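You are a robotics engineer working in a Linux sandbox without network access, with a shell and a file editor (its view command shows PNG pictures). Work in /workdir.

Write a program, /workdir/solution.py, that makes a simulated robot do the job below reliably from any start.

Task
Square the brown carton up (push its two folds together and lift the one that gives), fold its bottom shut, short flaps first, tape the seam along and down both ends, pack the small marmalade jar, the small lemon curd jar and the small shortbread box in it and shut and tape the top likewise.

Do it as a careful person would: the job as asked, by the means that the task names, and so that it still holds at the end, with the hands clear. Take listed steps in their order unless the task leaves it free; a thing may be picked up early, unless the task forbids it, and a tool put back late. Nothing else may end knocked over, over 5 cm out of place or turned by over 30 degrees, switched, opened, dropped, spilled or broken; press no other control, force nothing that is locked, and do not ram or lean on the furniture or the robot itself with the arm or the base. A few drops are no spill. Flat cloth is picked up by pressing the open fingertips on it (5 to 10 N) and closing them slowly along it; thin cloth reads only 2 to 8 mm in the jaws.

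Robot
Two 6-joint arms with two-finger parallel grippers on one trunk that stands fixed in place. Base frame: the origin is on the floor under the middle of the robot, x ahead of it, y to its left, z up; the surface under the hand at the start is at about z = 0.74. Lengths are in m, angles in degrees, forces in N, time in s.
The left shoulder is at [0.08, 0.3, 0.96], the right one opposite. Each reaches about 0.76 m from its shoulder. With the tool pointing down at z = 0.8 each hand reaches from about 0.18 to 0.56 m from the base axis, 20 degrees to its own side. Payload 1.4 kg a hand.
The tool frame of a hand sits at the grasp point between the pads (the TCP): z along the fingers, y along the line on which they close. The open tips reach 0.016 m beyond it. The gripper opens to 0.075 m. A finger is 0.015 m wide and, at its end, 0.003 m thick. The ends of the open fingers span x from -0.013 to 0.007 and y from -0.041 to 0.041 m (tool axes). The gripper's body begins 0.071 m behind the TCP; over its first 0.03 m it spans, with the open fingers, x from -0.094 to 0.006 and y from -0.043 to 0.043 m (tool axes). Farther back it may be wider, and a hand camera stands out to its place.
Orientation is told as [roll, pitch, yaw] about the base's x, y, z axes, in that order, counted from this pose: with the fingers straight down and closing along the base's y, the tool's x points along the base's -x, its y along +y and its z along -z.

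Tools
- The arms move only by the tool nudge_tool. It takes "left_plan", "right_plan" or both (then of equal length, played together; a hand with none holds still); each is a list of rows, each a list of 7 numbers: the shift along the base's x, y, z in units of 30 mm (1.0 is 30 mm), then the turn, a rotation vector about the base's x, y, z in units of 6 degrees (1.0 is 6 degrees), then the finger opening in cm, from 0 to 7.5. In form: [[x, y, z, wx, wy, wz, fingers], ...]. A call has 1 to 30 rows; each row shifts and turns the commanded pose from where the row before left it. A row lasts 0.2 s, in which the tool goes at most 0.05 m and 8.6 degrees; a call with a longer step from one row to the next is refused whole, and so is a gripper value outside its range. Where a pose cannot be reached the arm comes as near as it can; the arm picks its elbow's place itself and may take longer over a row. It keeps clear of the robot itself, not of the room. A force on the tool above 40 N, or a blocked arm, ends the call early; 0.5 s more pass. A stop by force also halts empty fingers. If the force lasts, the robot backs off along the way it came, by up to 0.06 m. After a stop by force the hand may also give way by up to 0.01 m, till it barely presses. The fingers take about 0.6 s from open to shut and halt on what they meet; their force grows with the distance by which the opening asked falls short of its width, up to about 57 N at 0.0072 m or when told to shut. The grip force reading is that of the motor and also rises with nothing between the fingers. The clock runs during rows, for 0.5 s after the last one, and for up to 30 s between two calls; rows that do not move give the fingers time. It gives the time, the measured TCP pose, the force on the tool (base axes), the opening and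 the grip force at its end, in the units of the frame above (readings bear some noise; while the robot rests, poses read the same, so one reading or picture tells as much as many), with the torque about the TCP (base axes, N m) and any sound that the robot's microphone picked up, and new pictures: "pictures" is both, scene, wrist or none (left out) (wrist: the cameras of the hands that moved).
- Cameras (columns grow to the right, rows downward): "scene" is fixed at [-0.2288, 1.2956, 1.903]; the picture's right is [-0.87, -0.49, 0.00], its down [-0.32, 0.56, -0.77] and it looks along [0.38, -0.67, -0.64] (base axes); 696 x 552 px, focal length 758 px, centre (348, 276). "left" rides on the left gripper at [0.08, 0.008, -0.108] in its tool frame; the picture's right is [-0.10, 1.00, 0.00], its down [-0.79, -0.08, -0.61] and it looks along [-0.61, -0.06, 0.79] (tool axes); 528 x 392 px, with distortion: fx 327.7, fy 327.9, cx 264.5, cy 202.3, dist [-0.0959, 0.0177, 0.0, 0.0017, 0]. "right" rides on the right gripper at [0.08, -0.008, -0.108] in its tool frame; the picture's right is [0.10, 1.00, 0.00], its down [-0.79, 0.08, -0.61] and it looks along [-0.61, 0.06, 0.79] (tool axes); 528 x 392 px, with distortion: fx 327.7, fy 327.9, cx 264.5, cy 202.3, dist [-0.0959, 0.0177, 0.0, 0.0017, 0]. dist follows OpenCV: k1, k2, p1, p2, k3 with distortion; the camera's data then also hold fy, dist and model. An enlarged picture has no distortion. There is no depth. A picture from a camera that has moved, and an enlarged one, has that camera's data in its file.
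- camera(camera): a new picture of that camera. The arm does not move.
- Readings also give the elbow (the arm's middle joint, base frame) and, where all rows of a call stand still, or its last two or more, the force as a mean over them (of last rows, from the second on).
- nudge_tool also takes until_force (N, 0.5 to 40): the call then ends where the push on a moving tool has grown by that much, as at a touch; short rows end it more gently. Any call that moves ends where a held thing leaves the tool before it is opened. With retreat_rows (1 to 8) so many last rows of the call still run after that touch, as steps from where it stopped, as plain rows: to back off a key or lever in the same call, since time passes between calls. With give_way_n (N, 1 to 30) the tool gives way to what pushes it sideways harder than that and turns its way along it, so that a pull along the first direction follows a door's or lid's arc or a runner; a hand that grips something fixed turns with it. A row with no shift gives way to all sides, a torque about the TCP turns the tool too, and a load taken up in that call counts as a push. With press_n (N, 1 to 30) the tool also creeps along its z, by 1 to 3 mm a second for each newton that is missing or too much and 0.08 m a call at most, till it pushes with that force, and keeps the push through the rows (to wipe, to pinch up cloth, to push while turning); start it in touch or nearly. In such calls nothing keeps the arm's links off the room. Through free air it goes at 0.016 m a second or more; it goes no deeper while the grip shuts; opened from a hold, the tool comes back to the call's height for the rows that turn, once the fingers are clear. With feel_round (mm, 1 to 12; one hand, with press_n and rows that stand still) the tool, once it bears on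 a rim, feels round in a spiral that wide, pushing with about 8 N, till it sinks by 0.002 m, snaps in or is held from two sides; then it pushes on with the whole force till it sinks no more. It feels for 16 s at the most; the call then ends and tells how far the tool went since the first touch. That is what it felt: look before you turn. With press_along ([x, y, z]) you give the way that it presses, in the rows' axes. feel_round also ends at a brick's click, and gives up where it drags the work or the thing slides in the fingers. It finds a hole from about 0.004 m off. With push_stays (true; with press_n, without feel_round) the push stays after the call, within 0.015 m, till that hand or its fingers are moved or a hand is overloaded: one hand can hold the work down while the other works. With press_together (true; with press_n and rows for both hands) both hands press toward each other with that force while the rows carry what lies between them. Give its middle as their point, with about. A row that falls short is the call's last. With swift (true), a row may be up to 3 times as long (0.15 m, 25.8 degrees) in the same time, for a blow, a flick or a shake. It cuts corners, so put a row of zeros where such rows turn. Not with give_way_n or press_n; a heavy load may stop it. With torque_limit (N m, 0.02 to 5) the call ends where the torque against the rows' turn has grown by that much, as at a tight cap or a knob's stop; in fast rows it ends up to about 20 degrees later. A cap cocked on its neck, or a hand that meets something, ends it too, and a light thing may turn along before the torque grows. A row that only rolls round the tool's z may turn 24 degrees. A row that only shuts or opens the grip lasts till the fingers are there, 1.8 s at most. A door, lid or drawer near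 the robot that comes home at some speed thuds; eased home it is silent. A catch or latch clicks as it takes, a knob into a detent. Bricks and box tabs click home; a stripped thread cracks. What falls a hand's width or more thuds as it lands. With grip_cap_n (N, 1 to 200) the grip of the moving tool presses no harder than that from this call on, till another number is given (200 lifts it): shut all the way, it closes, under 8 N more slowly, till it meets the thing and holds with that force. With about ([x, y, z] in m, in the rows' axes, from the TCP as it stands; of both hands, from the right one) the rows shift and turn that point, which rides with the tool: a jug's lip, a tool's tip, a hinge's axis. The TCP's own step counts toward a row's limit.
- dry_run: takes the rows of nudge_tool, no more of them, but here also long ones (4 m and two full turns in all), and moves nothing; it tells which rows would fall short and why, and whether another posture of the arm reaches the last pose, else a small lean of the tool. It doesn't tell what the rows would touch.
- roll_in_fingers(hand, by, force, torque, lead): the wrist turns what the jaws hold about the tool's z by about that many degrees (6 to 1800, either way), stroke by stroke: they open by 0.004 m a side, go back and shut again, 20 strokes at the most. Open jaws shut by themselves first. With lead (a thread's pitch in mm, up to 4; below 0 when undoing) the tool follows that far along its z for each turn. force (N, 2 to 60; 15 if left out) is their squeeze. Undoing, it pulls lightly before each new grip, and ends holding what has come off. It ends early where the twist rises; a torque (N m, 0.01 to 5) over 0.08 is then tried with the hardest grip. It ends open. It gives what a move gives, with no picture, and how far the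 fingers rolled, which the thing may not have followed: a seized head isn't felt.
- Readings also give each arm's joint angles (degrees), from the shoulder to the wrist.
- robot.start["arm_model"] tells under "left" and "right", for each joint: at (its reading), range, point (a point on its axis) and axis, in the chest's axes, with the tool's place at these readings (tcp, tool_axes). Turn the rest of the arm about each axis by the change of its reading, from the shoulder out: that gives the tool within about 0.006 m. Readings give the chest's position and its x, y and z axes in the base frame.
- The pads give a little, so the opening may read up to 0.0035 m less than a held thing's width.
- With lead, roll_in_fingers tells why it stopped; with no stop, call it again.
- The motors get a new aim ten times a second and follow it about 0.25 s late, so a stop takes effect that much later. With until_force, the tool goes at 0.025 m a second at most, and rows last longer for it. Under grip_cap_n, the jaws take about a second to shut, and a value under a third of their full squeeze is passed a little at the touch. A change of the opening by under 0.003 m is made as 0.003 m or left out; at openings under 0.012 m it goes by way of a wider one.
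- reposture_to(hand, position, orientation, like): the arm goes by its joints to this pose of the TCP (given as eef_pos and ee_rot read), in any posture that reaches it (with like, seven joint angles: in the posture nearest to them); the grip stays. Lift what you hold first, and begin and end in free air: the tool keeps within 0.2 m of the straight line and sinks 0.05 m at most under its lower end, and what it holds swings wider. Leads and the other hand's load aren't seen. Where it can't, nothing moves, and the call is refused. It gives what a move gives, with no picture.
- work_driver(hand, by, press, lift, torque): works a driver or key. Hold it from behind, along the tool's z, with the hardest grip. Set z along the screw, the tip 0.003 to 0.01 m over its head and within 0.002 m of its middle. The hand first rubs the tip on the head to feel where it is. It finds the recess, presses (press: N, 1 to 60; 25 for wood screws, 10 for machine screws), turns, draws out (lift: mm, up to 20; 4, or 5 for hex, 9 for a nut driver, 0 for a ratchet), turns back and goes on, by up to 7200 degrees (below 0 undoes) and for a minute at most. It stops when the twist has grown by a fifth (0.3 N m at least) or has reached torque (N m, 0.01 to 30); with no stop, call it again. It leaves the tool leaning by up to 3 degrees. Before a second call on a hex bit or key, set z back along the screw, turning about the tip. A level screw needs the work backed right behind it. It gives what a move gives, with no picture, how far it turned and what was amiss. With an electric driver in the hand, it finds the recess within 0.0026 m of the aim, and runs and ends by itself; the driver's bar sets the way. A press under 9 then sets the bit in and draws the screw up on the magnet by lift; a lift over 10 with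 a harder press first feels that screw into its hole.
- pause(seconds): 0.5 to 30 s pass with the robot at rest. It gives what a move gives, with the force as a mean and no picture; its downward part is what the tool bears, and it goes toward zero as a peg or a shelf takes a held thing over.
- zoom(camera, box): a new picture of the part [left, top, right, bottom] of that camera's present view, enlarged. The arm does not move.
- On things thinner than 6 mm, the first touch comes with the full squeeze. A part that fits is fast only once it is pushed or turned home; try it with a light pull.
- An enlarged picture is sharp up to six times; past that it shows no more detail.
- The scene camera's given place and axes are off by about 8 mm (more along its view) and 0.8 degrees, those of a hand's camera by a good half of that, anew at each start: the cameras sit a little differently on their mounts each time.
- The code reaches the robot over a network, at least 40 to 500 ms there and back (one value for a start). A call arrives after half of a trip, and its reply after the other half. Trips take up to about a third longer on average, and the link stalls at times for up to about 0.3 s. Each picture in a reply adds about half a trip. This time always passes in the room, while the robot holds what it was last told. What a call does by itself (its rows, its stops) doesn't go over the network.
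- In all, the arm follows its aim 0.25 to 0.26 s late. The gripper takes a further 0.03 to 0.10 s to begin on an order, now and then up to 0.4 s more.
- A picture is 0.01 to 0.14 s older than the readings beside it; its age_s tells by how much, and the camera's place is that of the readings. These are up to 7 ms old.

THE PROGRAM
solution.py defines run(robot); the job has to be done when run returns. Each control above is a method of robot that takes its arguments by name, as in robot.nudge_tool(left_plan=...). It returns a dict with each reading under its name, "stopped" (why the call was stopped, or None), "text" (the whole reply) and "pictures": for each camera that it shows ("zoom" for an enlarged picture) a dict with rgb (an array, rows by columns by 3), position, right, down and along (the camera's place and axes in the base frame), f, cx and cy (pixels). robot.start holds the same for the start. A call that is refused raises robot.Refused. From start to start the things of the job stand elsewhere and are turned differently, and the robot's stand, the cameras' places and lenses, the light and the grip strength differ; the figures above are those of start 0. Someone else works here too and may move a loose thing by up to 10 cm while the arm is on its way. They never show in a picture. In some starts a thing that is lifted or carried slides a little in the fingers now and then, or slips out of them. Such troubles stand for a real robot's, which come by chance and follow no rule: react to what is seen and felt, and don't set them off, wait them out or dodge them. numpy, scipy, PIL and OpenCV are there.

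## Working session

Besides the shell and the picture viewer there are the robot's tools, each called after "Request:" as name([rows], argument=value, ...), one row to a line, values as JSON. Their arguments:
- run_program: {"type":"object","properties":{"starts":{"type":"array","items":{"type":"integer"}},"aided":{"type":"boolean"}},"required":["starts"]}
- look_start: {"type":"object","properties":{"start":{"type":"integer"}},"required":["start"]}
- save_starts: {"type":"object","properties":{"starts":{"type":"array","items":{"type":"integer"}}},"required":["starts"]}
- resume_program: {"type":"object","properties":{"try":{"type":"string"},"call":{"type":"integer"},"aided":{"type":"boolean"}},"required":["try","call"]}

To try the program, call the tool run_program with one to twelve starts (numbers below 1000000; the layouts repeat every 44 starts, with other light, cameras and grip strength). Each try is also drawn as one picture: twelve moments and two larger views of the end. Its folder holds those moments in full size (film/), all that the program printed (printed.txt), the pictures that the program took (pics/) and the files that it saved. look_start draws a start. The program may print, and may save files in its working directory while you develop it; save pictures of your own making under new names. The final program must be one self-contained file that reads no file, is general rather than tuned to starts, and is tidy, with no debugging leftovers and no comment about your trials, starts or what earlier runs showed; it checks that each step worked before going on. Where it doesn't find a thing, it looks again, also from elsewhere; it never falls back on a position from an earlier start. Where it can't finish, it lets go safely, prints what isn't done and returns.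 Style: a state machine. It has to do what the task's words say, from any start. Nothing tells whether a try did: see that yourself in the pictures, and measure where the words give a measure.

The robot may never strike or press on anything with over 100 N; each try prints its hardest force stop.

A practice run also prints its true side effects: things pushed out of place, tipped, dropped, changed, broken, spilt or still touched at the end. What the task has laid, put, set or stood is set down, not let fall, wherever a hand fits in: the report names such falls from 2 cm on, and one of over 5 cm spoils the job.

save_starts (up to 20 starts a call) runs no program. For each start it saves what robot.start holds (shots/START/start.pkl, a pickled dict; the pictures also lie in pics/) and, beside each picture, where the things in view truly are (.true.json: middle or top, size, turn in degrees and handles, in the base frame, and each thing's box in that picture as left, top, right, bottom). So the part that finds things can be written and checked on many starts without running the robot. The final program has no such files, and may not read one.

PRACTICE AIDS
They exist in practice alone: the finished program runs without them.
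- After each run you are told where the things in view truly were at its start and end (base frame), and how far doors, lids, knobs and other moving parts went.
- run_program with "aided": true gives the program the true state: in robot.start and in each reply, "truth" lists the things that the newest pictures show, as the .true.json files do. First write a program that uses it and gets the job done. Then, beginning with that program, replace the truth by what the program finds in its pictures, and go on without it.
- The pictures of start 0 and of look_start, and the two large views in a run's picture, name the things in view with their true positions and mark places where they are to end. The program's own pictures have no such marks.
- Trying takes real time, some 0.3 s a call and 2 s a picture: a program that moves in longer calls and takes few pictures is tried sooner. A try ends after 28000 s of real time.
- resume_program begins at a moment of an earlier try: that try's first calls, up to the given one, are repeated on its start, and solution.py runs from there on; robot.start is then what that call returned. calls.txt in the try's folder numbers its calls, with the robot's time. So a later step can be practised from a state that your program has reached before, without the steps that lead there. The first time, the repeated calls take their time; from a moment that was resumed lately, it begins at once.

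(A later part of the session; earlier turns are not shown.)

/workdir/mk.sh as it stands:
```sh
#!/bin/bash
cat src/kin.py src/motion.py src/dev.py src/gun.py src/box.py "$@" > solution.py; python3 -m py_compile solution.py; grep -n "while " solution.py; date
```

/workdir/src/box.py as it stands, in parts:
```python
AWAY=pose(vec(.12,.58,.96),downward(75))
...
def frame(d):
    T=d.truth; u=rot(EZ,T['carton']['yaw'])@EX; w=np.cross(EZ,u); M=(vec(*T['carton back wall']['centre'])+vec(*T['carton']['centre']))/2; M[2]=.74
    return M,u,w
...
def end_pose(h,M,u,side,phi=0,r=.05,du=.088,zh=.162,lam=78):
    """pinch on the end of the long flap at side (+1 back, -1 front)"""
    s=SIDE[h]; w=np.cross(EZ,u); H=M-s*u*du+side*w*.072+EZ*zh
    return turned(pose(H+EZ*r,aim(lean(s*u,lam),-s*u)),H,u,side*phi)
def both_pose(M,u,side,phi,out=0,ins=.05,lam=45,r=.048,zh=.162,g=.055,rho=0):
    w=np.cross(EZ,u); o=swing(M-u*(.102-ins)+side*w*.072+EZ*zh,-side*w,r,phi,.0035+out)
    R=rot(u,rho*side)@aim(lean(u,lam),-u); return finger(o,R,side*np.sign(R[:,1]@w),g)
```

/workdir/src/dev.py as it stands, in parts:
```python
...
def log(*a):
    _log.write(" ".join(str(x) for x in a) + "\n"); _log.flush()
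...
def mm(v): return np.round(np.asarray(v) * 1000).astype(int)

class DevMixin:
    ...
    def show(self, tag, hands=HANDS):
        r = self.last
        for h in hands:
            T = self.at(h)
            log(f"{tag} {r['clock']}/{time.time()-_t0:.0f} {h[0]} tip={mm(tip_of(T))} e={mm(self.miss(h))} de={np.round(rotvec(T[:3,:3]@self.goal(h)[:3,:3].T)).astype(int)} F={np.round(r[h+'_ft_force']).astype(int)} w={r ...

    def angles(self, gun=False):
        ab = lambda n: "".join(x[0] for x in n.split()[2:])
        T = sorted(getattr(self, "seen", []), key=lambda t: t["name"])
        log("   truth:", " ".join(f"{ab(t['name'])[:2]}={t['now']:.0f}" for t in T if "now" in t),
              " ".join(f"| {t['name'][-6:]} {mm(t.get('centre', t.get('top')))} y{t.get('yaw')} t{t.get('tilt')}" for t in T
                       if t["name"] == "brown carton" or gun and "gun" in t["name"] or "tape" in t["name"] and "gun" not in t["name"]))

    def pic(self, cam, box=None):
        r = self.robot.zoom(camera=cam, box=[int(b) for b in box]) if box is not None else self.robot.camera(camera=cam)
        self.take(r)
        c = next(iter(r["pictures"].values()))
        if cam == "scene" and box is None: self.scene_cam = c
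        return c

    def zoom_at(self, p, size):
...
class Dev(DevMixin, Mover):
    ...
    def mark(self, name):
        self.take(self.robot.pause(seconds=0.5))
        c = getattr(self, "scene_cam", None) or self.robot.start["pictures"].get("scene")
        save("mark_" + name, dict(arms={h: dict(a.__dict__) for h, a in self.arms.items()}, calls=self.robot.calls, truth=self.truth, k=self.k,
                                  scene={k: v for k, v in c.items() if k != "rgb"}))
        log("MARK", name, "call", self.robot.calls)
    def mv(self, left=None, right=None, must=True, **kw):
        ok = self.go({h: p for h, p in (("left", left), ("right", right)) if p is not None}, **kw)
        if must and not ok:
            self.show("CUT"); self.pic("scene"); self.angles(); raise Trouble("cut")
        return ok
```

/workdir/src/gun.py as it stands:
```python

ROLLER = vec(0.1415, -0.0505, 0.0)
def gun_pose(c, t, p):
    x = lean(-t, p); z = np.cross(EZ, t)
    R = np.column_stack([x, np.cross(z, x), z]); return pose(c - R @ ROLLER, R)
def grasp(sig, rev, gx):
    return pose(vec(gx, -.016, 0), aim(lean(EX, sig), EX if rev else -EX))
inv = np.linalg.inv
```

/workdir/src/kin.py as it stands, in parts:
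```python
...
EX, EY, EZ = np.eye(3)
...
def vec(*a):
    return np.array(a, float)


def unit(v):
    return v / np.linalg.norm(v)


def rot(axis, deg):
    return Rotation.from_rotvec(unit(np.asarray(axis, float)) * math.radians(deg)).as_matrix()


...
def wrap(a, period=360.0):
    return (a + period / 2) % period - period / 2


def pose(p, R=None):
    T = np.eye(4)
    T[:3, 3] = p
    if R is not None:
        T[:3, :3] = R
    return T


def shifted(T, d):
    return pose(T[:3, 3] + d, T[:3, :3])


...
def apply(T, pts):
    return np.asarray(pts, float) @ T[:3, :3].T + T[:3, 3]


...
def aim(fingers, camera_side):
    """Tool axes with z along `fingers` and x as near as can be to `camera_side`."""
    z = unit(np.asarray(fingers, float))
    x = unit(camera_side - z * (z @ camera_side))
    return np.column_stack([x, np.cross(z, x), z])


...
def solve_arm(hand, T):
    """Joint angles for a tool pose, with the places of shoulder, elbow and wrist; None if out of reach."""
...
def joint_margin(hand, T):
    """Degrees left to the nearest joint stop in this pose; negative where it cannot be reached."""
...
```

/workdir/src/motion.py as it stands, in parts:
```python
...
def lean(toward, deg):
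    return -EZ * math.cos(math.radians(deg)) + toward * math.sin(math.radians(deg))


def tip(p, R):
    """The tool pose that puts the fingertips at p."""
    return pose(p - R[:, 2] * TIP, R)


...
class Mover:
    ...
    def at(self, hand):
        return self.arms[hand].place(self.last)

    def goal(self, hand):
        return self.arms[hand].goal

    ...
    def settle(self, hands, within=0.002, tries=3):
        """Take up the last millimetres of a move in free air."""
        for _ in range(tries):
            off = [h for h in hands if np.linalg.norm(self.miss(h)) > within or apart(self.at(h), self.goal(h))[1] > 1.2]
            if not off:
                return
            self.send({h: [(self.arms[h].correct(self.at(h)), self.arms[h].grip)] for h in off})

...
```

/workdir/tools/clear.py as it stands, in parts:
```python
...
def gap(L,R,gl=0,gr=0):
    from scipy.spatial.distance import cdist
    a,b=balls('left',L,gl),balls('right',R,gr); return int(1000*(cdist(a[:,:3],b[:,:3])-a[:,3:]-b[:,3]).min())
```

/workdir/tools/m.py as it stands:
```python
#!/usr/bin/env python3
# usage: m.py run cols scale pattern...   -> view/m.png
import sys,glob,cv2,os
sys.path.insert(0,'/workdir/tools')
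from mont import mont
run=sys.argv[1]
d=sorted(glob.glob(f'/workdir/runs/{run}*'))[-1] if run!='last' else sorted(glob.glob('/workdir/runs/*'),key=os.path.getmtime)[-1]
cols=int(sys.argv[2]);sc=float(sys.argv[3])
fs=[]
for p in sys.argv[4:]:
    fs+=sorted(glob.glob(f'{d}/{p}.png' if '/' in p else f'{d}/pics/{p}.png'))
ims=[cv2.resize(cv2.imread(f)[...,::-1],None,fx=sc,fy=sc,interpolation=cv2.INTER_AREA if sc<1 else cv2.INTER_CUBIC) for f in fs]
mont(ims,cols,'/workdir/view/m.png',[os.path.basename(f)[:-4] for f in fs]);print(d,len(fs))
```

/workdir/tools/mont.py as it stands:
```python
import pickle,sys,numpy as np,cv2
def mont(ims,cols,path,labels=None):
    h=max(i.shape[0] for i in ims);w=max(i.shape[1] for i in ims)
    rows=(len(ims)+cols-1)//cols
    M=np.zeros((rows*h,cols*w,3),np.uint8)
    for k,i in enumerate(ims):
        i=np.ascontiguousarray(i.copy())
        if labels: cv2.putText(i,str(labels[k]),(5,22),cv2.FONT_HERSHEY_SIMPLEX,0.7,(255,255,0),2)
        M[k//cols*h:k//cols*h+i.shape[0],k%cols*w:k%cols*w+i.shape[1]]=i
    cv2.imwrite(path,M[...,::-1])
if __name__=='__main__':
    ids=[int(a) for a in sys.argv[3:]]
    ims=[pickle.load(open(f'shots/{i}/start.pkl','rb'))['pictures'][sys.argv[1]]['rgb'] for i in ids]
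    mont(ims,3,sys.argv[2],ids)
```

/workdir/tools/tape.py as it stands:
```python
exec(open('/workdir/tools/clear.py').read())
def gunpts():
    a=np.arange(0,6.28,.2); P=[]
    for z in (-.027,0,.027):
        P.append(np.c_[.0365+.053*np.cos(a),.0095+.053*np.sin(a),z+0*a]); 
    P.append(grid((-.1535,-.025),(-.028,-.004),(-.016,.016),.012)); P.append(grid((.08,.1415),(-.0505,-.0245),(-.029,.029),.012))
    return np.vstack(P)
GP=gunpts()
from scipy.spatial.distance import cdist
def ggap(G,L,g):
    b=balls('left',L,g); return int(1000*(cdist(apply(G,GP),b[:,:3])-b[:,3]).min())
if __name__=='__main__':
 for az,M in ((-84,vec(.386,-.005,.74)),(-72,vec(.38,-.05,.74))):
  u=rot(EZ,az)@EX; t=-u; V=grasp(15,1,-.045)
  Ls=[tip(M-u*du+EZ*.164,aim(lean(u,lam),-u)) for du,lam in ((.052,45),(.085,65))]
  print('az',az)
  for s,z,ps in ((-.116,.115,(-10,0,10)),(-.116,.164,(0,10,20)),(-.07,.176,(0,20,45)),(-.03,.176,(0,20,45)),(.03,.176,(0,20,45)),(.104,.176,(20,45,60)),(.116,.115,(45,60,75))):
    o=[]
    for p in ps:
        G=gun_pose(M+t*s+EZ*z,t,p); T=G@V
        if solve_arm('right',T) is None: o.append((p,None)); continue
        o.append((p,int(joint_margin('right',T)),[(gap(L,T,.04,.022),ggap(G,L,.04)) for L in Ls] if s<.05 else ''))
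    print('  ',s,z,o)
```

View /workdir/view/m.png

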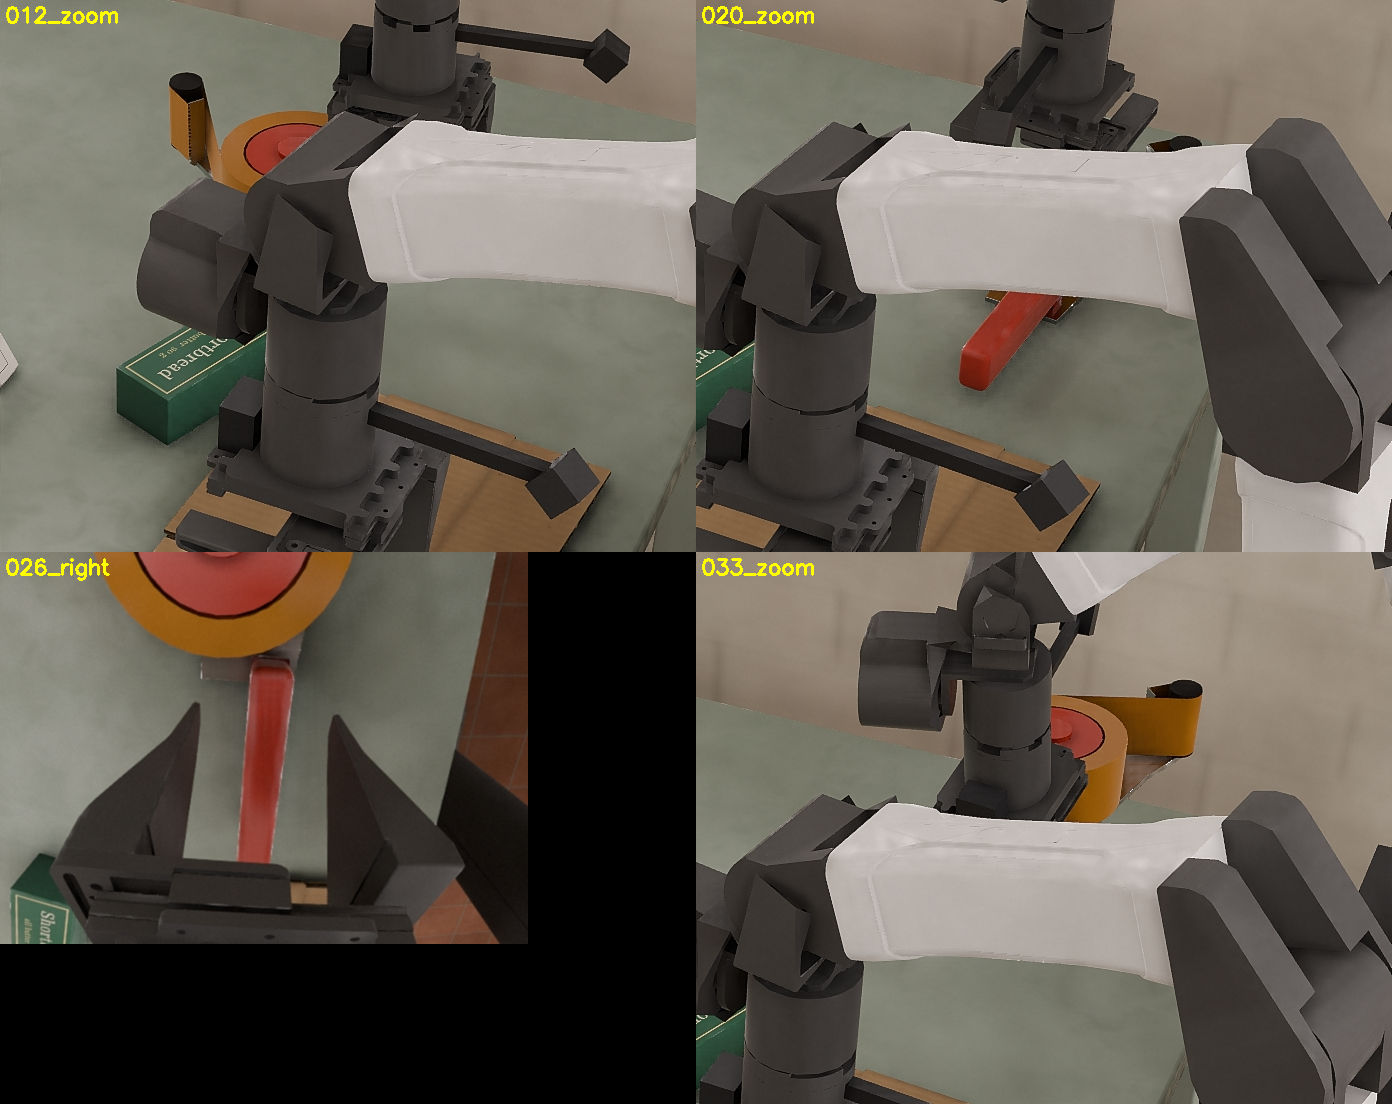

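```bash
cd /workdir && cat > exp/t3.py <<'EOF'
def run(robot):
    d=Dev(robot,('049','near')); l=['left']; r=['right']; M,u,w=frame(d); V=d.k['V']; t=-u; B=np.c_[t,w,EZ]
    def look(tag,cam=None):
        d.show(tag,r); G=d.at('right')@inv(V); log('   roller',mm((apply(G,ROLLER)-M)@B),'p',round(math.degrees(math.asin(-G[:3,0]@t))))
        if cam: d.zoom_at(M+EZ*.18,.45); d.angles()
    P=lambda s,z,p,f=0*EZ: (gun_pose(M+t*s+EZ*(z-.007),t,p)@V,f)
    d.mv(right=[P(-.116,.115,5),P(-.112,.115,5,t*4)],step=.006,rest=1); look('touch')
    d.mv(right=[P(-.112,.155,8,t*4),P(-.112,.17,12,t*2.5),P(-.10,.176,20,t*1.5-EZ*2),P(-.08,.176,25,t*1-EZ*4)],step=.006); look('top')
    d.mv(right=[P(-.06,.176,30,t*1-EZ*5)],step=.006); look('-60')
    G=d.goal('left'); d.mv(left=[G,shifted(G,EZ*.03+t*.03),shifted(G,EZ*.08+t*.16),AWAY],step=.03); look('free',1); d.mark('free')
    for s in (-.03,0,.03,.06):
        d.mv(right=[P(s,.176,40,t*1-EZ*5)],step=.008); look(s,s in (0,.06))
    d.mv(right=[P(.09,.176,55,t*1-EZ*5)],step=.008); look('end',1); d.mark('end')
    d.mv(right=[P(.112,.172,62,-EZ*3),P(.116,.16,68,-t*.5-EZ*2)],step=.006); look('edge',1)
    d.mv(right=[P(.116,.115,70,-t*1-EZ*1)],step=.006); look('down',1); d.mark('down')
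    for p in (55,40,25):
        d.mv(right=[P(.118,.115,p,-t*.5)],step=.006); look(p)
    d.mv(right=[P(.15,.13,25),P(.15,.25,25),P(-.1,.28,15),P(-.2,.2,5)],step=.02); look('off',1)
    d.mv(left=pose(M+EZ*.27+t*.12,aim(lean(u,60),-u))); d.pic('left')
EOF
./mk.sh exp/t3.py
```

```text
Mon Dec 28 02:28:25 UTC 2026
```

Request:
resume_program(try="049_start17", call=132, aided=true)

```text
start 17: the program ran to its end; ended at 269 s after 29 calls; force stops 0; side effects: gr tape gun is still touched; picture: runs/051_start17/film.png
truly, at the start (base frame, m): brown carton middle [0.421, 0.073, 0.742], turned -95.0 degrees; small marmalade jar middle [0.397, 0.376, 0.771], turned 36.0 degrees; brown carton inside top [0.382, 0.076, 0.813], turned -95.0 degrees; small lemon curd jar middle [0.524, 0.442, 0.771], turned 104.0 degrees; small shortbread box middle [0.574, -0.13, 0.76], turned 68.0 degrees; brown carton back bottom flap middle [0.329, -0.06, 0.751], turned to 0.0 degrees (shut 90.0, open 0.0); brown carton left bottom flap middle [0.346, 0.109, 0.748], turned to 0.0 degrees (shut 90.0, open 0.0); brown carton back wall middle [0.41, -0.067, 0.751], turned to 178.0 degrees (shut 90.0, open 0.0); brown carton front bottom flap middle [0.34, 0.079, 0.742], turned to 0.0 degrees (shut 90.0, open 0.0); brown carton left wall middle [0.424, 0.103, 0.748], turned to 2.0 degrees (shut 90.0, open 0.0); brown carton back top flap middle [0.491, -0.073, 0.751], turned to 0.0 degrees (shut 90.0, open 0.0); brown carton left top flap middle [0.501, 0.097, 0.748], turned to 0.0 degrees (shut 90.0, open 0.0); brown carton front top flap middle [0.502, 0.066, 0.742], turned to 0.0 degrees (shut 90.0, open 0.0); red tape gun middle [0.532, -0.289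, 0.769], turned 3.0 degrees
truly, at the end (base frame, m): brown carton middle [0.316, -0.08, 0.856], turned -69.0 degrees; small marmalade jar middle [0.397, 0.376, 0.771], turned 36.0 degrees; brown carton inside top [0.383, -0.055, 0.896], turned -69.0 degrees; small lemon curd jar middle [0.524, 0.442, 0.771], turned 104.0 degrees; small shortbread box middle [0.574, -0.13, 0.76], turned 68.0 degrees; red tape gun middle [0.463, -0.277, 1.092], turned -68.0 degrees; brown carton left bottom flap middle [0.36, 0.005, 0.898], turned to 90.2 degrees (shut 90.0, open 0.0); brown carton left wall middle [0.348, 0.038, 0.856], turned to 88.3 degrees (shut 90.0, open 0.0); brown carton front bottom flap middle [0.35, -0.068, 0.902], turned to 90.1 degrees (shut 90.0, open 0.0); brown carton back bottom flap middle [0.419, -0.046, 0.902], turned to 90.0 degrees (shut 90.0, open 0.0); brown carton back wall middle [0.452, -0.033, 0.856], turned to 91.7 degrees (shut 90.0, open 0.0); brown carton left top flap middle [0.348, 0.038, 0.779], turned to 0.0 degrees (shut 90.0, open 0.0); brown carton back top flap middle [0.452, -0.033, 0.775], turned to 0.3 degrees (shut 90.0, open 0.0); brown carton front top flap middle [0.317, -0.08, 0.775], turned to 1.5 degrees (shut 90.0, open 0.0)
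truly, parts that move: brown carton back bottom flap turns from 90 (shut) to 0 (open) degrees: 0 at the start, 0 to 90.1 on the way, 90 at the end; brown carton left bottom flap turns from 90 (shut) to 0 (open) degrees: 0 at the start, 0 to 90.2 on the way, 90.2 at the end; brown carton back wall turns from 90 (shut) to 0 (open) degrees: 178 at the start, 91.7 to 178 on the way, 91.7 at the end; brown carton front bottom flap turns from 90 (shut) to 0 (open) degrees: 0 at the start, 0 to 90.3 on the way, 90.1 at the end; brown carton left wall turns from 90 (shut) to 0 (open) degrees: 2 at the start, 2 to 88.3 on the way, 88.3 at the end; brown carton back top flap turns from 90 (shut) to 0 (open) degrees: 0 at the start, -0.3 to 0.3 on the way, 0.3 at the end; brown carton left top flap turns from 90 (shut) to 0 (open) degrees: 0 at the start, 0 to 0 on the way, 0 at the end; brown carton front top flap turns from 90 (shut) to 0 (open) degrees: 0 at the start, 0 to 2.7 on the way, 1.5 at the end
```

```bash
cd /workdir && ./L; python3 tools/m.py last 3 0.66 '*_zoom' '*_left'
```

```text
touch 207.7/9 r tip=[ 442 -169 1038] e=[1 1 6] de=[ 1 -1 -1] F=[10 -3  0] w=21.8
   roller [-108    5  114] p 4
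   >> 213.5 None ['heard: rip']
top 213.5/20 r tip=[ 407  -73 1090] e=[-1  7  1] de=[2 0 1] F=[-4 -6 -4] w=21.8
   roller [-66   4 168] p 23
   >> 215.6 None ['heard: rip']
-60 215.6/26 r tip=[ 395  -41 1085] e=[-1  5  1] de=[3 0 0] F=[-2 -8 -4] w=21.8
   roller [-47   3 167] p 28
free 225.6/49 r tip=[ 395  -40 1085] e=[-1  6  1] de=[2 0 0] F=[-3 -6 -4] w=21.8
   roller [-46   4 168] p 28
   truth: bb=90 bt=0 bw=92 fb=90 ft=2 lb=90 lt=0 lw=88 rb=90 rw=88 | carton [314 -76 856] y-70.0 t90
MARK free call 139
   >> 229.3 None ['heard: rip']
-0.03 229.3/60 r tip=[ 375   18 1075] e=[-1  8  5] de=[4 0 1] F=[ -2 -10  -2] w=21.8
   roller [-11   6 168] p 36
   >> 230.8 None ['heard: rip']
0 230.8/64 r tip=[ 366   45 1075] e=[0 8 5] de=[4 0 1] F=[ -1 -10  -4] w=21.8
   roller [ 19   7 167] p 36
   truth: bb=90 bt=0 bw=92 fb=90 ft=2 lb=90 lt=0 lw=88 rt=-0 | carton [314 -76 856] y-70.0 t90
   >> 232.6 None ['heard: rip']
0.03 232.6/70 r tip=[ 354   73 1076] e=[-2  7  5] de=[4 0 1] F=[  0 -10  -3] w=21.8
   roller [ 49   5 168] p 36
   >> 234.1 None ['heard: rip']
0.06 234.1/73 r tip=[ 344  103 1077] e=[-1  9  6] de=[5 0 1] F=[  1 -10  -4] w=21.8
   roller [ 81   7 168] p 36
   truth: bb=90 bt=0 bw=92 fb=90 ft=2 lb=90 lt=0 lw=88 | carton [314 -76 856] y-70.0 t90
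   >> 237.3 None ['heard: rip']
end 237.3/83 r tip=[ 321  166 1051] e=[0 7 9] de=[6 0 1] F=[ -1 -12  -4] w=21.8
   roller [110   8 166] p 50
   truth: bb=90 bt=0 bw=92 fb=90 ft=2 lb=90 lt=0 lw=88 | carton [315 -78 856] y-69.0 t90
MARK end call 148
edge 242.5/96 r tip=[306 209 998] e=[2 1 5] de=[5 0 0] F=[  0 -13  -3] w=21.8
   roller [126   4 145] p 63
   truth: bb=90 bt=0 bw=92 fb=90 ft=2 lb=90 lt=0 lw=88 | carton [315 -78 856] y-69.0 t90
down 245.3/103 r tip=[304 209 951] e=[ 2 -2  8] de=[ 3  0 -1] F=[-1 -2  0] w=21.8
   roller [118  -1 109] p 67
   truth: bb=90 bt=0 bw=92 fb=90 ft=2 lb=90 lt=0 lw=88 | carton [315 -78 856] y-69.0 t90
MARK down call 153
55 249.2/112 r tip=[313 187 973] e=[ 1  2 -7] de=[ 0  0 -1] F=[ 1 15 -6] w=21.8
   roller [121   1 100] p 55
40 251.7/117 r tip=[ 326  151 1007] e=[ 1  2 -3] de=[ 0  0 -1] F=[ 1 13 -4] w=21.8
   roller [121   1 104] p 40
   >> 254.2 None ['heard: snap']
25 254.2/123 r tip=[ 342  110 1027] e=[1 3 0] de=[ 1  0 -1] F=[ 1 12 -2] w=21.8
   roller [123   4 107] p 24
off 261.8/140 r tip=[ 472 -255 1123] e=[ 1 -2  5] de=[ 1  0 -1] F=[0 0 1] w=21.8
   roller [-200    1  198] p 4
   truth: bb=90 bt=0 bw=92 fb=90 ft=2 lb=90 lw=88 | carton [316 -80 856] y-69.0 t90
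/workdir/runs/051_start17 8
```

View /workdir/view/m.png

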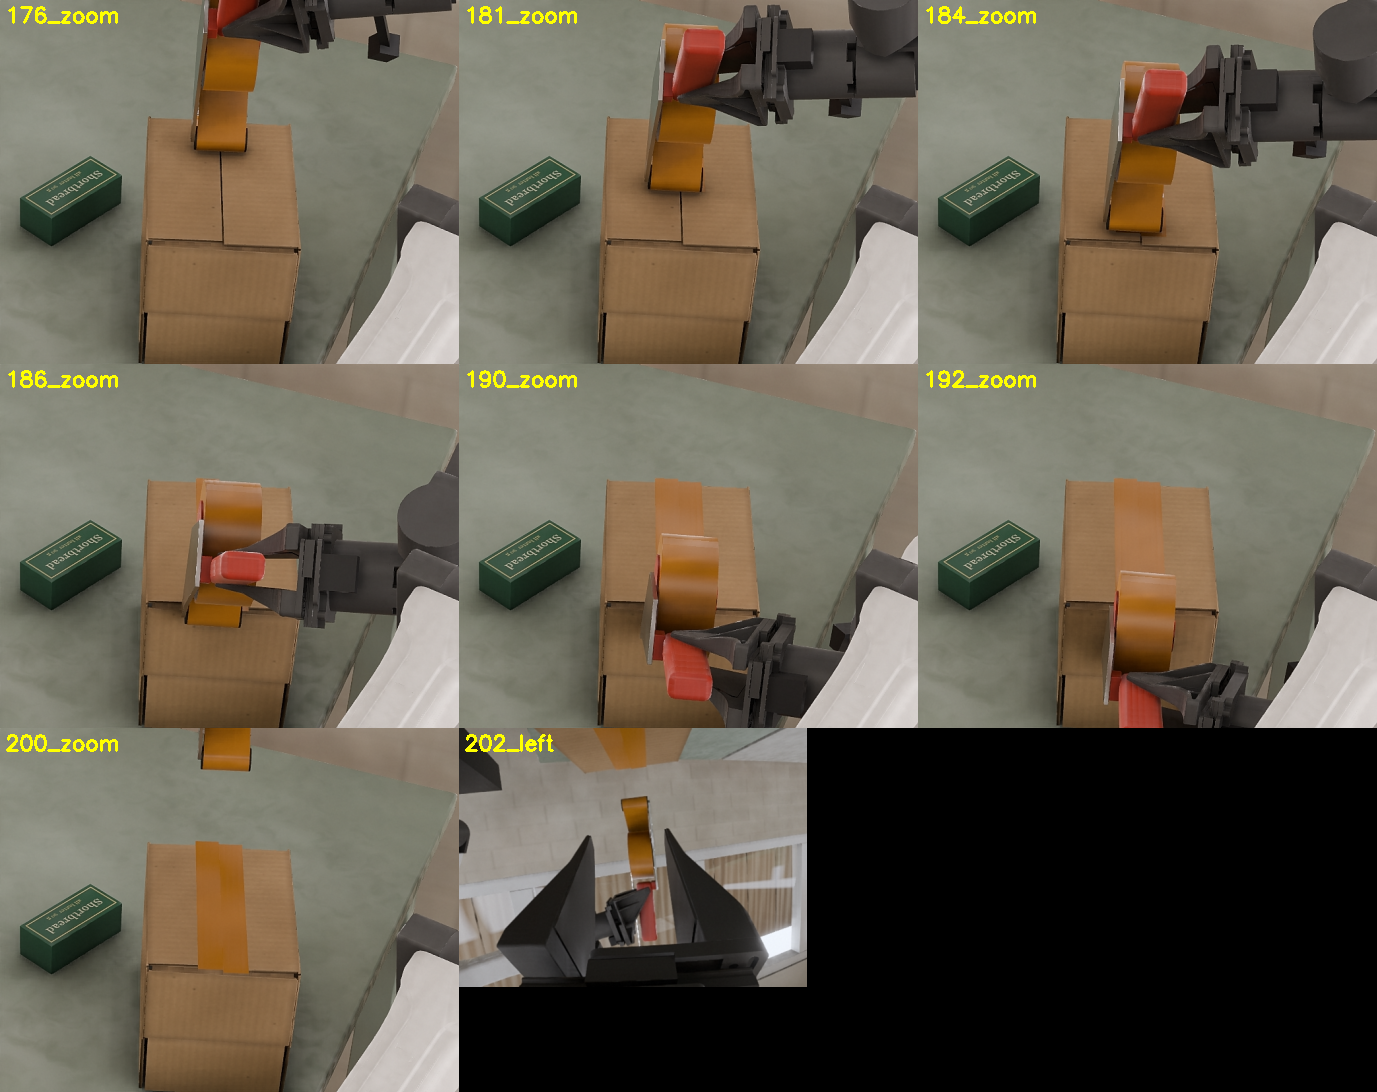

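```bash
cd /workdir
cat > tools/far.py <<'EOF'
exec(open('/workdir/tools/tape.py').read().split("if __name__")[0])
V=grasp(15,1,-.045)
for az,M in ((-70,vec(.385,-.05,.74)),(-70,vec(.385,-.10,.74)),(-80,vec(.385,-.10,.74)),(-80,vec(.385,-.14,.74)),(-60,vec(.385,-.08,.74)),(-70,vec(.35,-.10,.74))):
  u=rot(EZ,az)@EX; t=-u; w=np.cross(EZ,u); print('az',az,M)
  o=unit((M-vec(.06,.3,.74)))
  Ls=[tip(M+t*s+w*dw+EZ*.164,aim(lean(o,lam),-o)) for s,dw,lam in ((0,0,10),(0,0,25),(.02,.04,20))]
  print('   left margins',[int(joint_margin('left',L)) for L in Ls],[int(joint_margin('left',both_pose(M,u,1,90,r=.05,g=.046,ins=.04,lam=52))),int(joint_margin('left',end_pose('left',M,u,1,64,lam=74,du=.085)))])
  for s,z,ps in ((-.116,.115,(5,)),(-.05,.176,(25,)),(.085,.176,(55,65,75)),(.116,.164,(60,70)),(.116,.115,(70,55,40,25))):
    o=[]
    for p in ps:
        G=gun_pose(M+t*s+EZ*z,t,p); T=G@V
        if solve_arm('right',T) is None: o.append((p,None)); continue
        o.append((p,int(joint_margin('right',T)),[(gap(L,T,.04,.022),ggap(G,L,.04)) for L in Ls if solve_arm('left',L)] if s>.05 else ''))
    print('  ',s,z,o)
EOF
python3 tools/far.py
```

```text
az -70 [ 0.385 -0.05   0.74 ]
   left margins [12, 43, 34] [48, 9]
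   -0.116 0.115 [(5, 36, '')]
   -0.05 0.176 [(25, 49, '')]
   0.085 0.176 [(55, 17, [(-31, 3), (-69, 5), (-49, 2)]), (65, 14, [(-46, 2), (-70, 3), (-61, 3)]), (75, 11, [(-69, 4), (-73, 4), (-69, 2)])]
   0.116 0.164 [(60, 14, [(-34, 2), (-72, 3), (-65, 2)]), (70, 11, [(-48, 22), (-69, 6), (-72, 3)])]
   0.116 0.115 [(70, 11, [(-67, 41), (-61, 8), (-69, 6)]), (55, 16, [(-62, 10), (-69, 4), (-66, 2)]), (40, 22, [(-45, 1), (-60, 5), (-52, 3)]), (25, 30, [(-30, 3), (-38, 2), (-24, 1)])]
az -70 [ 0.385 -0.1    0.74 ]
   left margins [-90, 37, 26] [54, 12]
   -0.116 0.115 [(5, 35, '')]
   -0.05 0.176 [(25, 48, '')]
   0.085 0.176 [(55, 18, [(-46, 2), (-30, 4)]), (65, 15, [(-54, 4), (-34, 2)]), (75, 12, [(-60, 3), (-42, 3)])]
   0.116 0.164 [(60, 15, [(-57, 3), (-39, 2)]), (70, 12, [(-64, 2), (-50, 2)])]
   0.116 0.115 [(70, 12, [(-70, 4), (-61, 4)]), (55, 17, [(-64, 4), (-42, 4)]), (40, 24, [(-48, 4), (-27, 3)]), (25, 33, [(-32, 2), (-30, -13)])]
az -80 [ 0.385 -0.1    0.74 ]
   left margins [-90, 37, 21] [55, 15]
   -0.116 0.115 [(5, 31, '')]
   -0.05 0.176 [(25, 42, '')]
   0.085 0.176 [(55, 13, [(-62, 6), (-64, 2)]), (65, 10, [(-56, 8), (-71, 2)]), (75, 7, [(-37, 11), (-63, 2)])]
   0.116 0.164 [(60, 10, [(-74, 12), (-57, 1)]), (70, 7, [(-62, 21), (-64, 3)])]
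   0.116 0.115 [(70, 7, [(-32, 23), (-55, 6)]), (55, 12, [(-48, 10), (-69, 4)]), (40, 18, [(-53, 10), (-69, 3)]), (25, 25, [(-58, 0), (-32, 1)])]
az -80 [ 0.385 -0.14   0.74 ]
   left margins [-90, 19, -90] [59, 18]
   -0.116 0.115 [(5, 30, '')]
   -0.05 0.176 [(25, 47, '')]
   0.085 0.176 [(55, 14, [(-73, 3)]), (65, 11, [(-72, 5)]), (75, 8, [(-55, 6)])]
   0.116 0.164 [(60, 11, [(-65, 7)]), (70, 8, [(-73, 15)])]
   0.116 0.115 [(70, 8, [(-38, 17)]), (55, 13, [(-60, 6)]), (40, 19, [(-73, 7)]), (25, 27, [(-39, 4)])]
az -60 [ 0.385 -0.08   0.74 ]
   left margins [-90, 40, 31] [48, 10]
   -0.116 0.115 [(5, 40, '')]
   -0.05 0.176 [(25, 47, '')]
   0.085 0.176 [(55, 24, [(-19, 2), (-19, 0)]), (65, 20, [(-12, 4), (-19, 1)]), (75, 17, [(-8, 3), (-17, 3)])]
   0.116 0.164 [(60, 19, [(-26, 1), (-31, 0)]), (70, 16, [(-23, 1), (-35, 1)])]
   0.116 0.115 [(70, 16, [(-8, 3), (-4, 5)]), (55, 22, [(-7, 3), (-1, 2)]), (40, 29, [(-3, 4), (-1, 3)]), (25, 40, [(-23, -6), (-12, -15)])]
az -70 [ 0.35 -0.1   0.74]
   left margins [-3, 41, 32] [48, 9]
   -0.116 0.115 [(5, 30, '')]
   -0.05 0.176 [(25, 45, '')]
   0.085 0.176 [(55, 14, [(-37, 0), (-36, 2), (-25, 5)]), (65, 11, [(-36, 3), (-41, 4), (-23, 2)]), (75, 8, [(-34, 3), (-44, 3), (-30, 3)])]
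   0.116 0.164 [(60, 11, [(-35, 4), (-40, 4), (-25, 2)]), (70, 8, [(-39, 14), (-46, 2), (-34, 3)])]
   0.116 0.115 [(70, 8, [(-41, 40), (-55, 7), (-45, 4)]), (55, 13, [(-34, 12), (-48, 4), (-33, 1)]), (40, 19, [(-36, 4), (-32, 4), (-17, 1)]), (25, 28, [(-34, -1), (-25, 2), (-21, -13)])]
```

```bash
cd /workdir && cat > exp/t4.py <<'EOF'
def run(robot):
    d=Dev(robot,('049','near')); l=['left']; r=['right']; M,u,w=frame(d); V=d.k['V']; t=-u; B=np.c_[t,w,EZ]
    def look(tag,cam=None):
        d.show(tag,r); G=d.at('right')@inv(V); log('   roller',mm((apply(G,ROLLER)-M)@B),'p',round(math.degrees(math.asin(-G[:3,0]@t))))
        if cam: d.zoom_at(M+EZ*.18,.45); d.angles()
    P=lambda s,z,p,f=0*EZ: (gun_pose(M+t*s+EZ*(z-.007),t,p)@V,f)
    d.mv(right=[P(-.116,.115,5),P(-.112,.115,5,t*4)],step=.006,rest=1)
    d.mv(right=[P(-.112,.155,8,t*4),P(-.112,.17,12,t*2.5),P(-.10,.176,20,t*1.5-EZ*2),P(-.08,.176,25,t*1-EZ*4),P(-.06,.176,30,t*1-EZ*5)],step=.006); look('-60')
    G=d.goal('left'); d.mv(left=[G,shifted(G,EZ*.03+t*.03),shifted(G,EZ*.08+t*.16),AWAY],step=.04,deg=8)
    d.mv(right=[P(0,.176,40,-EZ*3)],step=.008); look('3N')
    d.mv(right=[P(.04,.176,45,-EZ*1.5)],step=.008); look('1.5N')
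    d.mv(right=[P(.095,.176,60,-EZ*4)],step=.008); look('end',1)
    d.mv(right=[P(.112,.172,65,-EZ*3),P(.116,.16,70,-t*2-EZ*2)],step=.006); look('edge',1)
    d.mv(right=[P(.116,.14,70,-t*2.5-EZ*1)],step=.006); look('down',1)
    d.mv(right=[P(.116,.115,70,-t*3-EZ*1)],step=.006); look('down',1)
    d.mv(right=[P(.118,.115,45),P(.118,.115,20)],step=.006); look('cut')
    d.mv(right=[P(.15,.13,25),P(.15,.25,25),P(-.1,.28,15),P(-.25,.2,5)],step=.04,deg=8); look('off',1); d.mark('one')
    for k in range(2):
        M,u,w=frame(d); o=unit(M-vec(.06,.3,.74)); M2=vec(.382,-.051,.74)
        left=wrap(110-d.truth['carton']['yaw']) if k else 90
        T=lambda c,a,z: tip(c+EZ*(.164+z),rot(EZ,a)@aim(lean(o,22),-o))
        d.mv(left=[T(M,-left/2,.08),T(M,-left/2,.02)],grip=7,step=.04,deg=8,free=True); d.mv(left=(T(M,-left/2,0),-EZ*6),step=.01)
        d.mv(left=(T(M2,left/2,0),-EZ*6),deg=5); d.show('turn',l); d.mv(left=[T(M2,left/2,.04)]); d.pic('scene'); d.angles()
    M,u,w=frame(d); u,w=-u,-w; t=-u; B=np.c_[t,w,EZ]
    H=both_pose(M,u,1,90,r=.05,g=.046,ins=.04,lam=52)
    d.mv(left=[shifted(H,EZ*.05),(H,-EZ*2),(H,-EZ*14)],grip=4.6)
    d.mv(right=P(-.14,.115,5)); d.settle(r)
    d.mv(right=[P(-.116,.115,5),P(-.112,.115,5,t*4)],step=.006,rest=1); look('touch')
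    d.mv(right=[P(-.112,.155,8,t*4)],step=.006); look('up')
    d.mv(right=[P(-.112,.17,12,t*2.5),P(-.10,.176,20,t*1.5-EZ*2),P(-.08,.176,25,t*1-EZ*4),P(-.06,.176,30,t*1-EZ*5)],step=.006); look('-60')
    G=d.goal('left'); d.mv(left=[G,shifted(G,EZ*.03+t*.03),shifted(G,EZ*.08+t*.16),AWAY],step=.04,deg=8); look('free',1)
    d.mv(right=[P(0,.176,40,-EZ*5),P(.09,.176,45,-EZ*5)],step=.008); look('end')
    d.mv(right=[P(.115,.176,45,-EZ*2),P(.125,.14,45)],step=.008); look('drop')
    d.mv(right=[P(.125,.14,25)]); look('25'); d.mv(right=[P(.125,.14,10)]); look('10')
    d.mv(right=[P(.15,.16,15),P(.15,.25,15),P(-.1,.28,15),P(-.25,.2,5)],step=.04,deg=8); look('off',1); d.mark('two')
EOF
./mk.sh exp/t4.py
```

```text
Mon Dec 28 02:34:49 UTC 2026
```

Request:
resume_program(try="049_start17", call=132, aided=true)

```text
start 17: the program crashed; ended at 266 s after 24 calls; force stops 0; side effects: gr tape gun is still touched; picture: runs/052_start17/film.png
truly, at the start (base frame, m): brown carton middle [0.421, 0.073, 0.742], turned -95.0 degrees; small marmalade jar middle [0.397, 0.376, 0.771], turned 36.0 degrees; brown carton inside top [0.382, 0.076, 0.813], turned -95.0 degrees; small lemon curd jar middle [0.524, 0.442, 0.771], turned 104.0 degrees; small shortbread box middle [0.574, -0.13, 0.76], turned 68.0 degrees; brown carton back bottom flap middle [0.329, -0.06, 0.751], turned to 0.0 degrees (shut 90.0, open 0.0); brown carton left bottom flap middle [0.346, 0.109, 0.748], turned to 0.0 degrees (shut 90.0, open 0.0); brown carton back wall middle [0.41, -0.067, 0.751], turned to 178.0 degrees (shut 90.0, open 0.0); brown carton front bottom flap middle [0.34, 0.079, 0.742], turned to 0.0 degrees (shut 90.0, open 0.0); brown carton left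 wall middle [0.424, 0.103, 0.748], turned to 2.0 degrees (shut 90.0, open 0.0); brown carton back top flap middle [0.491, -0.073, 0.751], turned to 0.0 degrees (shut 90.0, open 0.0); brown carton left top flap middle [0.501, 0.097, 0.748], turned to 0.0 degrees (shut 90.0, open 0.0); brown carton front top flap middle [0.502, 0.066, 0.742], turned to 0.0 degrees (shut 90.0, open 0.0); red tape gun middle [0.532, -0.289, 0.769], turned 3.0 degrees
truly, at the end (base frame, m): brown carton middle [0.331, -0.107, 0.856], turned -69.0 degrees; small marmalade jar middle [0.397, 0.376, 0.771], turned 36.0 degrees; brown carton inside top [0.398, -0.082, 0.896], turned -69.0 degrees; small lemon curd jar middle [0.524, 0.442, 0.771], turned 104.0 degrees; small shortbread box middle [0.574, -0.13, 0.76], turned 68.0 degrees; brown carton left bottom flap middle [0.374, -0.022, 0.898], turned to 90.1 degrees (shut 90.0, open 0.0); brown carton front bottom flap middle [0.364, -0.095, 0.902], turned to 89.7 degrees (shut 90.0, open 0.0); red tape gun middle [0.48, -0.327, 1.086], turned -75.0 degrees; brown carton back bottom flap middle [0.433, -0.072, 0.902], turned to 89.6 degrees (shut 90.0, open 0.0); brown carton left wall middle [0.362, 0.012, 0.856], turned to 88.3 degrees (shut 90.0, open 0.0); brown carton back wall middle [0.466, -0.059, 0.856], turned to 91.7 degrees (shut 90.0, open 0.0); brown carton right wall middle [0.436, -0.178, 0.856], turned to 88.3 degrees (shut 90.0, open 0.0); brown carton left top flap middle [0.362, 0.012, 0.779], turned to 0.0 degrees (shut 90.0, open 0.0); brown carton front top flap middle [0.331, -0.107, 0.775], turned to -0.1 degrees (shut 90.0, open 0.0); brown carton back top flap middle [0.466, -0.059, 0.775], turned to 0.9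 degrees (shut 90.0, open 0.0); brown carton right top flap middle [0.435, -0.178, 0.779], turned to -0.0 degrees (shut 90.0, open 0.0)
truly, parts that move: brown carton back bottom flap turns from 90 (shut) to 0 (open) degrees: 0 at the start, 0 to 89.6 on the way, 89.6 at the end; brown carton left bottom flap turns from 90 (shut) to 0 (open) degrees: 0 at the start, 0 to 90.2 on the way, 90.1 at the end; brown carton back wall turns from 90 (shut) to 0 (open) degrees: 178 at the start, 91.7 to 178 on the way, 91.7 at the end; brown carton front bottom flap turns from 90 (shut) to 0 (open) degrees: 0 at the start, 0 to 90.3 on the way, 89.7 at the end; brown carton left wall turns from 90 (shut) to 0 (open) degrees: 2 at the start, 2 to 88.3 on the way, 88.3 at the end; brown carton back top flap turns from 90 (shut) to 0 (open) degrees: 0 at the start, -0.3 to 0.9 on the way, 0.9 at the end; brown carton left top flap turns from 90 (shut) to 0 (open) degrees: 0 at the start, 0 to 0 on the way, 0 at the end; brown carton front top flap turns from 90 (shut) to 0 (open) degrees: 0 at the start, -0.1 to 2.7 on the way, -0.1 at the end
Traceback (most recent call last):
  File "solution.py", line 522, in run
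    d.mv(left=[T(M,-left/2,.08),T(M,-left/2,.02)],grip=7,step=.04,deg=8,free=True); d.mv(left=(T(M,-left/2,0),-EZ*6),step=.01)
    ~~~~^^^^^^^^^^^^^^^^^^^^^^^^^^^^^^^^^^^^^^^^^^^^^^^^^^^^^^^^^^^^^^^^^^^^^^^^^^
  File "solution.py", line 416, in mv
    ok = self.go({h: p for h, p in (("left", left), ("right", right)) if p is not None}, **kw)
  File "solution.py", line 312, in go
    self.arms[h].joints(T)
    ~~~~~~~~~~~~~~~~~~~^^^
  File "solution.py", line 207, in joints
    raise Trouble(f"the {self.hand} hand cannot reach {np.round(T[:3, 3], 3)}")
<run_path>.Trouble: the left hand cannot reach [ 0.395 -0.071  0.987]
```

```bash
cd /workdir && ./L; python3 tools/m.py last 3 0.66 '*_zoom' '*_scene'
```

```text
   >> 211.6 None ['heard: rip']
   >> 215.5 None ['heard: rip']
-60 215.5/27 r tip=[ 395  -39 1086] e=[-1  7  2] de=[3 0 1] F=[-1 -8 -4] w=21.8
   roller [-45   5 168] p 27
   >> 226.9 None ['heard: rip']
3N 226.9/51 r tip=[ 366   38 1073] e=[1 1 2] de=[2 0 0] F=[ -1 -10  -4] w=21.8
   roller [  5   2 169] p 39
1.5N 229.0/56 r tip=[ 347   87 1066] e=[ 0 -1  4] de=[2 0 0] F=[  0 -11  -6] w=21.8
   roller [ 45   1 169] p 43
   >> 232.3 None ['heard: snap']
end 232.3/64 r tip=[ 317  172 1037] e=[ 1 -1  7] de=[3 0 0] F=[  1 -14  -3] w=21.8
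   roller [ 99   2 169] p 57
   truth: bb=90 bt=0 bw=92 fb=90 ft=2 lb=90 lt=0 lw=88 | carton [315 -76 856] y-70.0 t90
edge 235.4/71 r tip=[307 207 990] e=[ 4 -4  2] de=[ 3  0 -2] F=[ -2 -16  -4] w=21.8
   roller [117  -1 146] p 67
   truth: bb=90 bt=0 bw=92 fb=90 ft=2 lb=90 lt=0 lw=88 | carton [315 -77 856] y-70.0 t90
down 237.2/76 r tip=[306 204 978] e=[ 4 -7 10] de=[ 1 -1 -2] F=[-1  2 -1] w=21.8
   roller [111  -3 140] p 69
   truth: bb=90 bt=0 bw=92 fb=90 ft=1 lb=90 lt=0 lw=88 rw=88 | carton [317 -81 856] y-70.0 t90
down 239.2/81 r tip=[306 202 951] e=[ 4 -9  8] de=[ 0 -1 -3] F=[-2  1 -1] w=21.8
   roller [106  -6 117] p 70
   truth: bb=90 bt=0 bw=92 fb=90 ft=1 lb=90 lt=0 lw=88 rt=-0 rw=88 | carton [318 -85 856] y-70.0 t90
cut 245.8/94 r tip=[ 345   97 1032] e=[-1  6  1] de=[2 0 0] F=[ 1 12 -1] w=21.8
   roller [128   4 108] p 19
off 250.5/103 r tip=[ 490 -306 1120] e=[ 2 -6  2] de=[-1  0 -2] F=[0 0 0] w=21.8
   roller [-257   -2  195] p 5
   truth: bb=90 bt=0 bw=92 fb=90 ft=1 lb=90 rt=-0 rw=88 | carton [318 -87 856] y-70.0 t90
MARK one call 151
turn 264.3/134 l tip=[368 -43 901] e=[-14   8  -3] de=[ 2  3 -1] F=[-9 11  3] w=69.4
   truth: bb=90 bt=1 bw=92 fb=90 ft=-0 lb=90 lt=0 lw=88 rt=-0 rw=88 | carton [ 331 -107  856] y-69.0 t90
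/workdir/runs/052_start17 6
```

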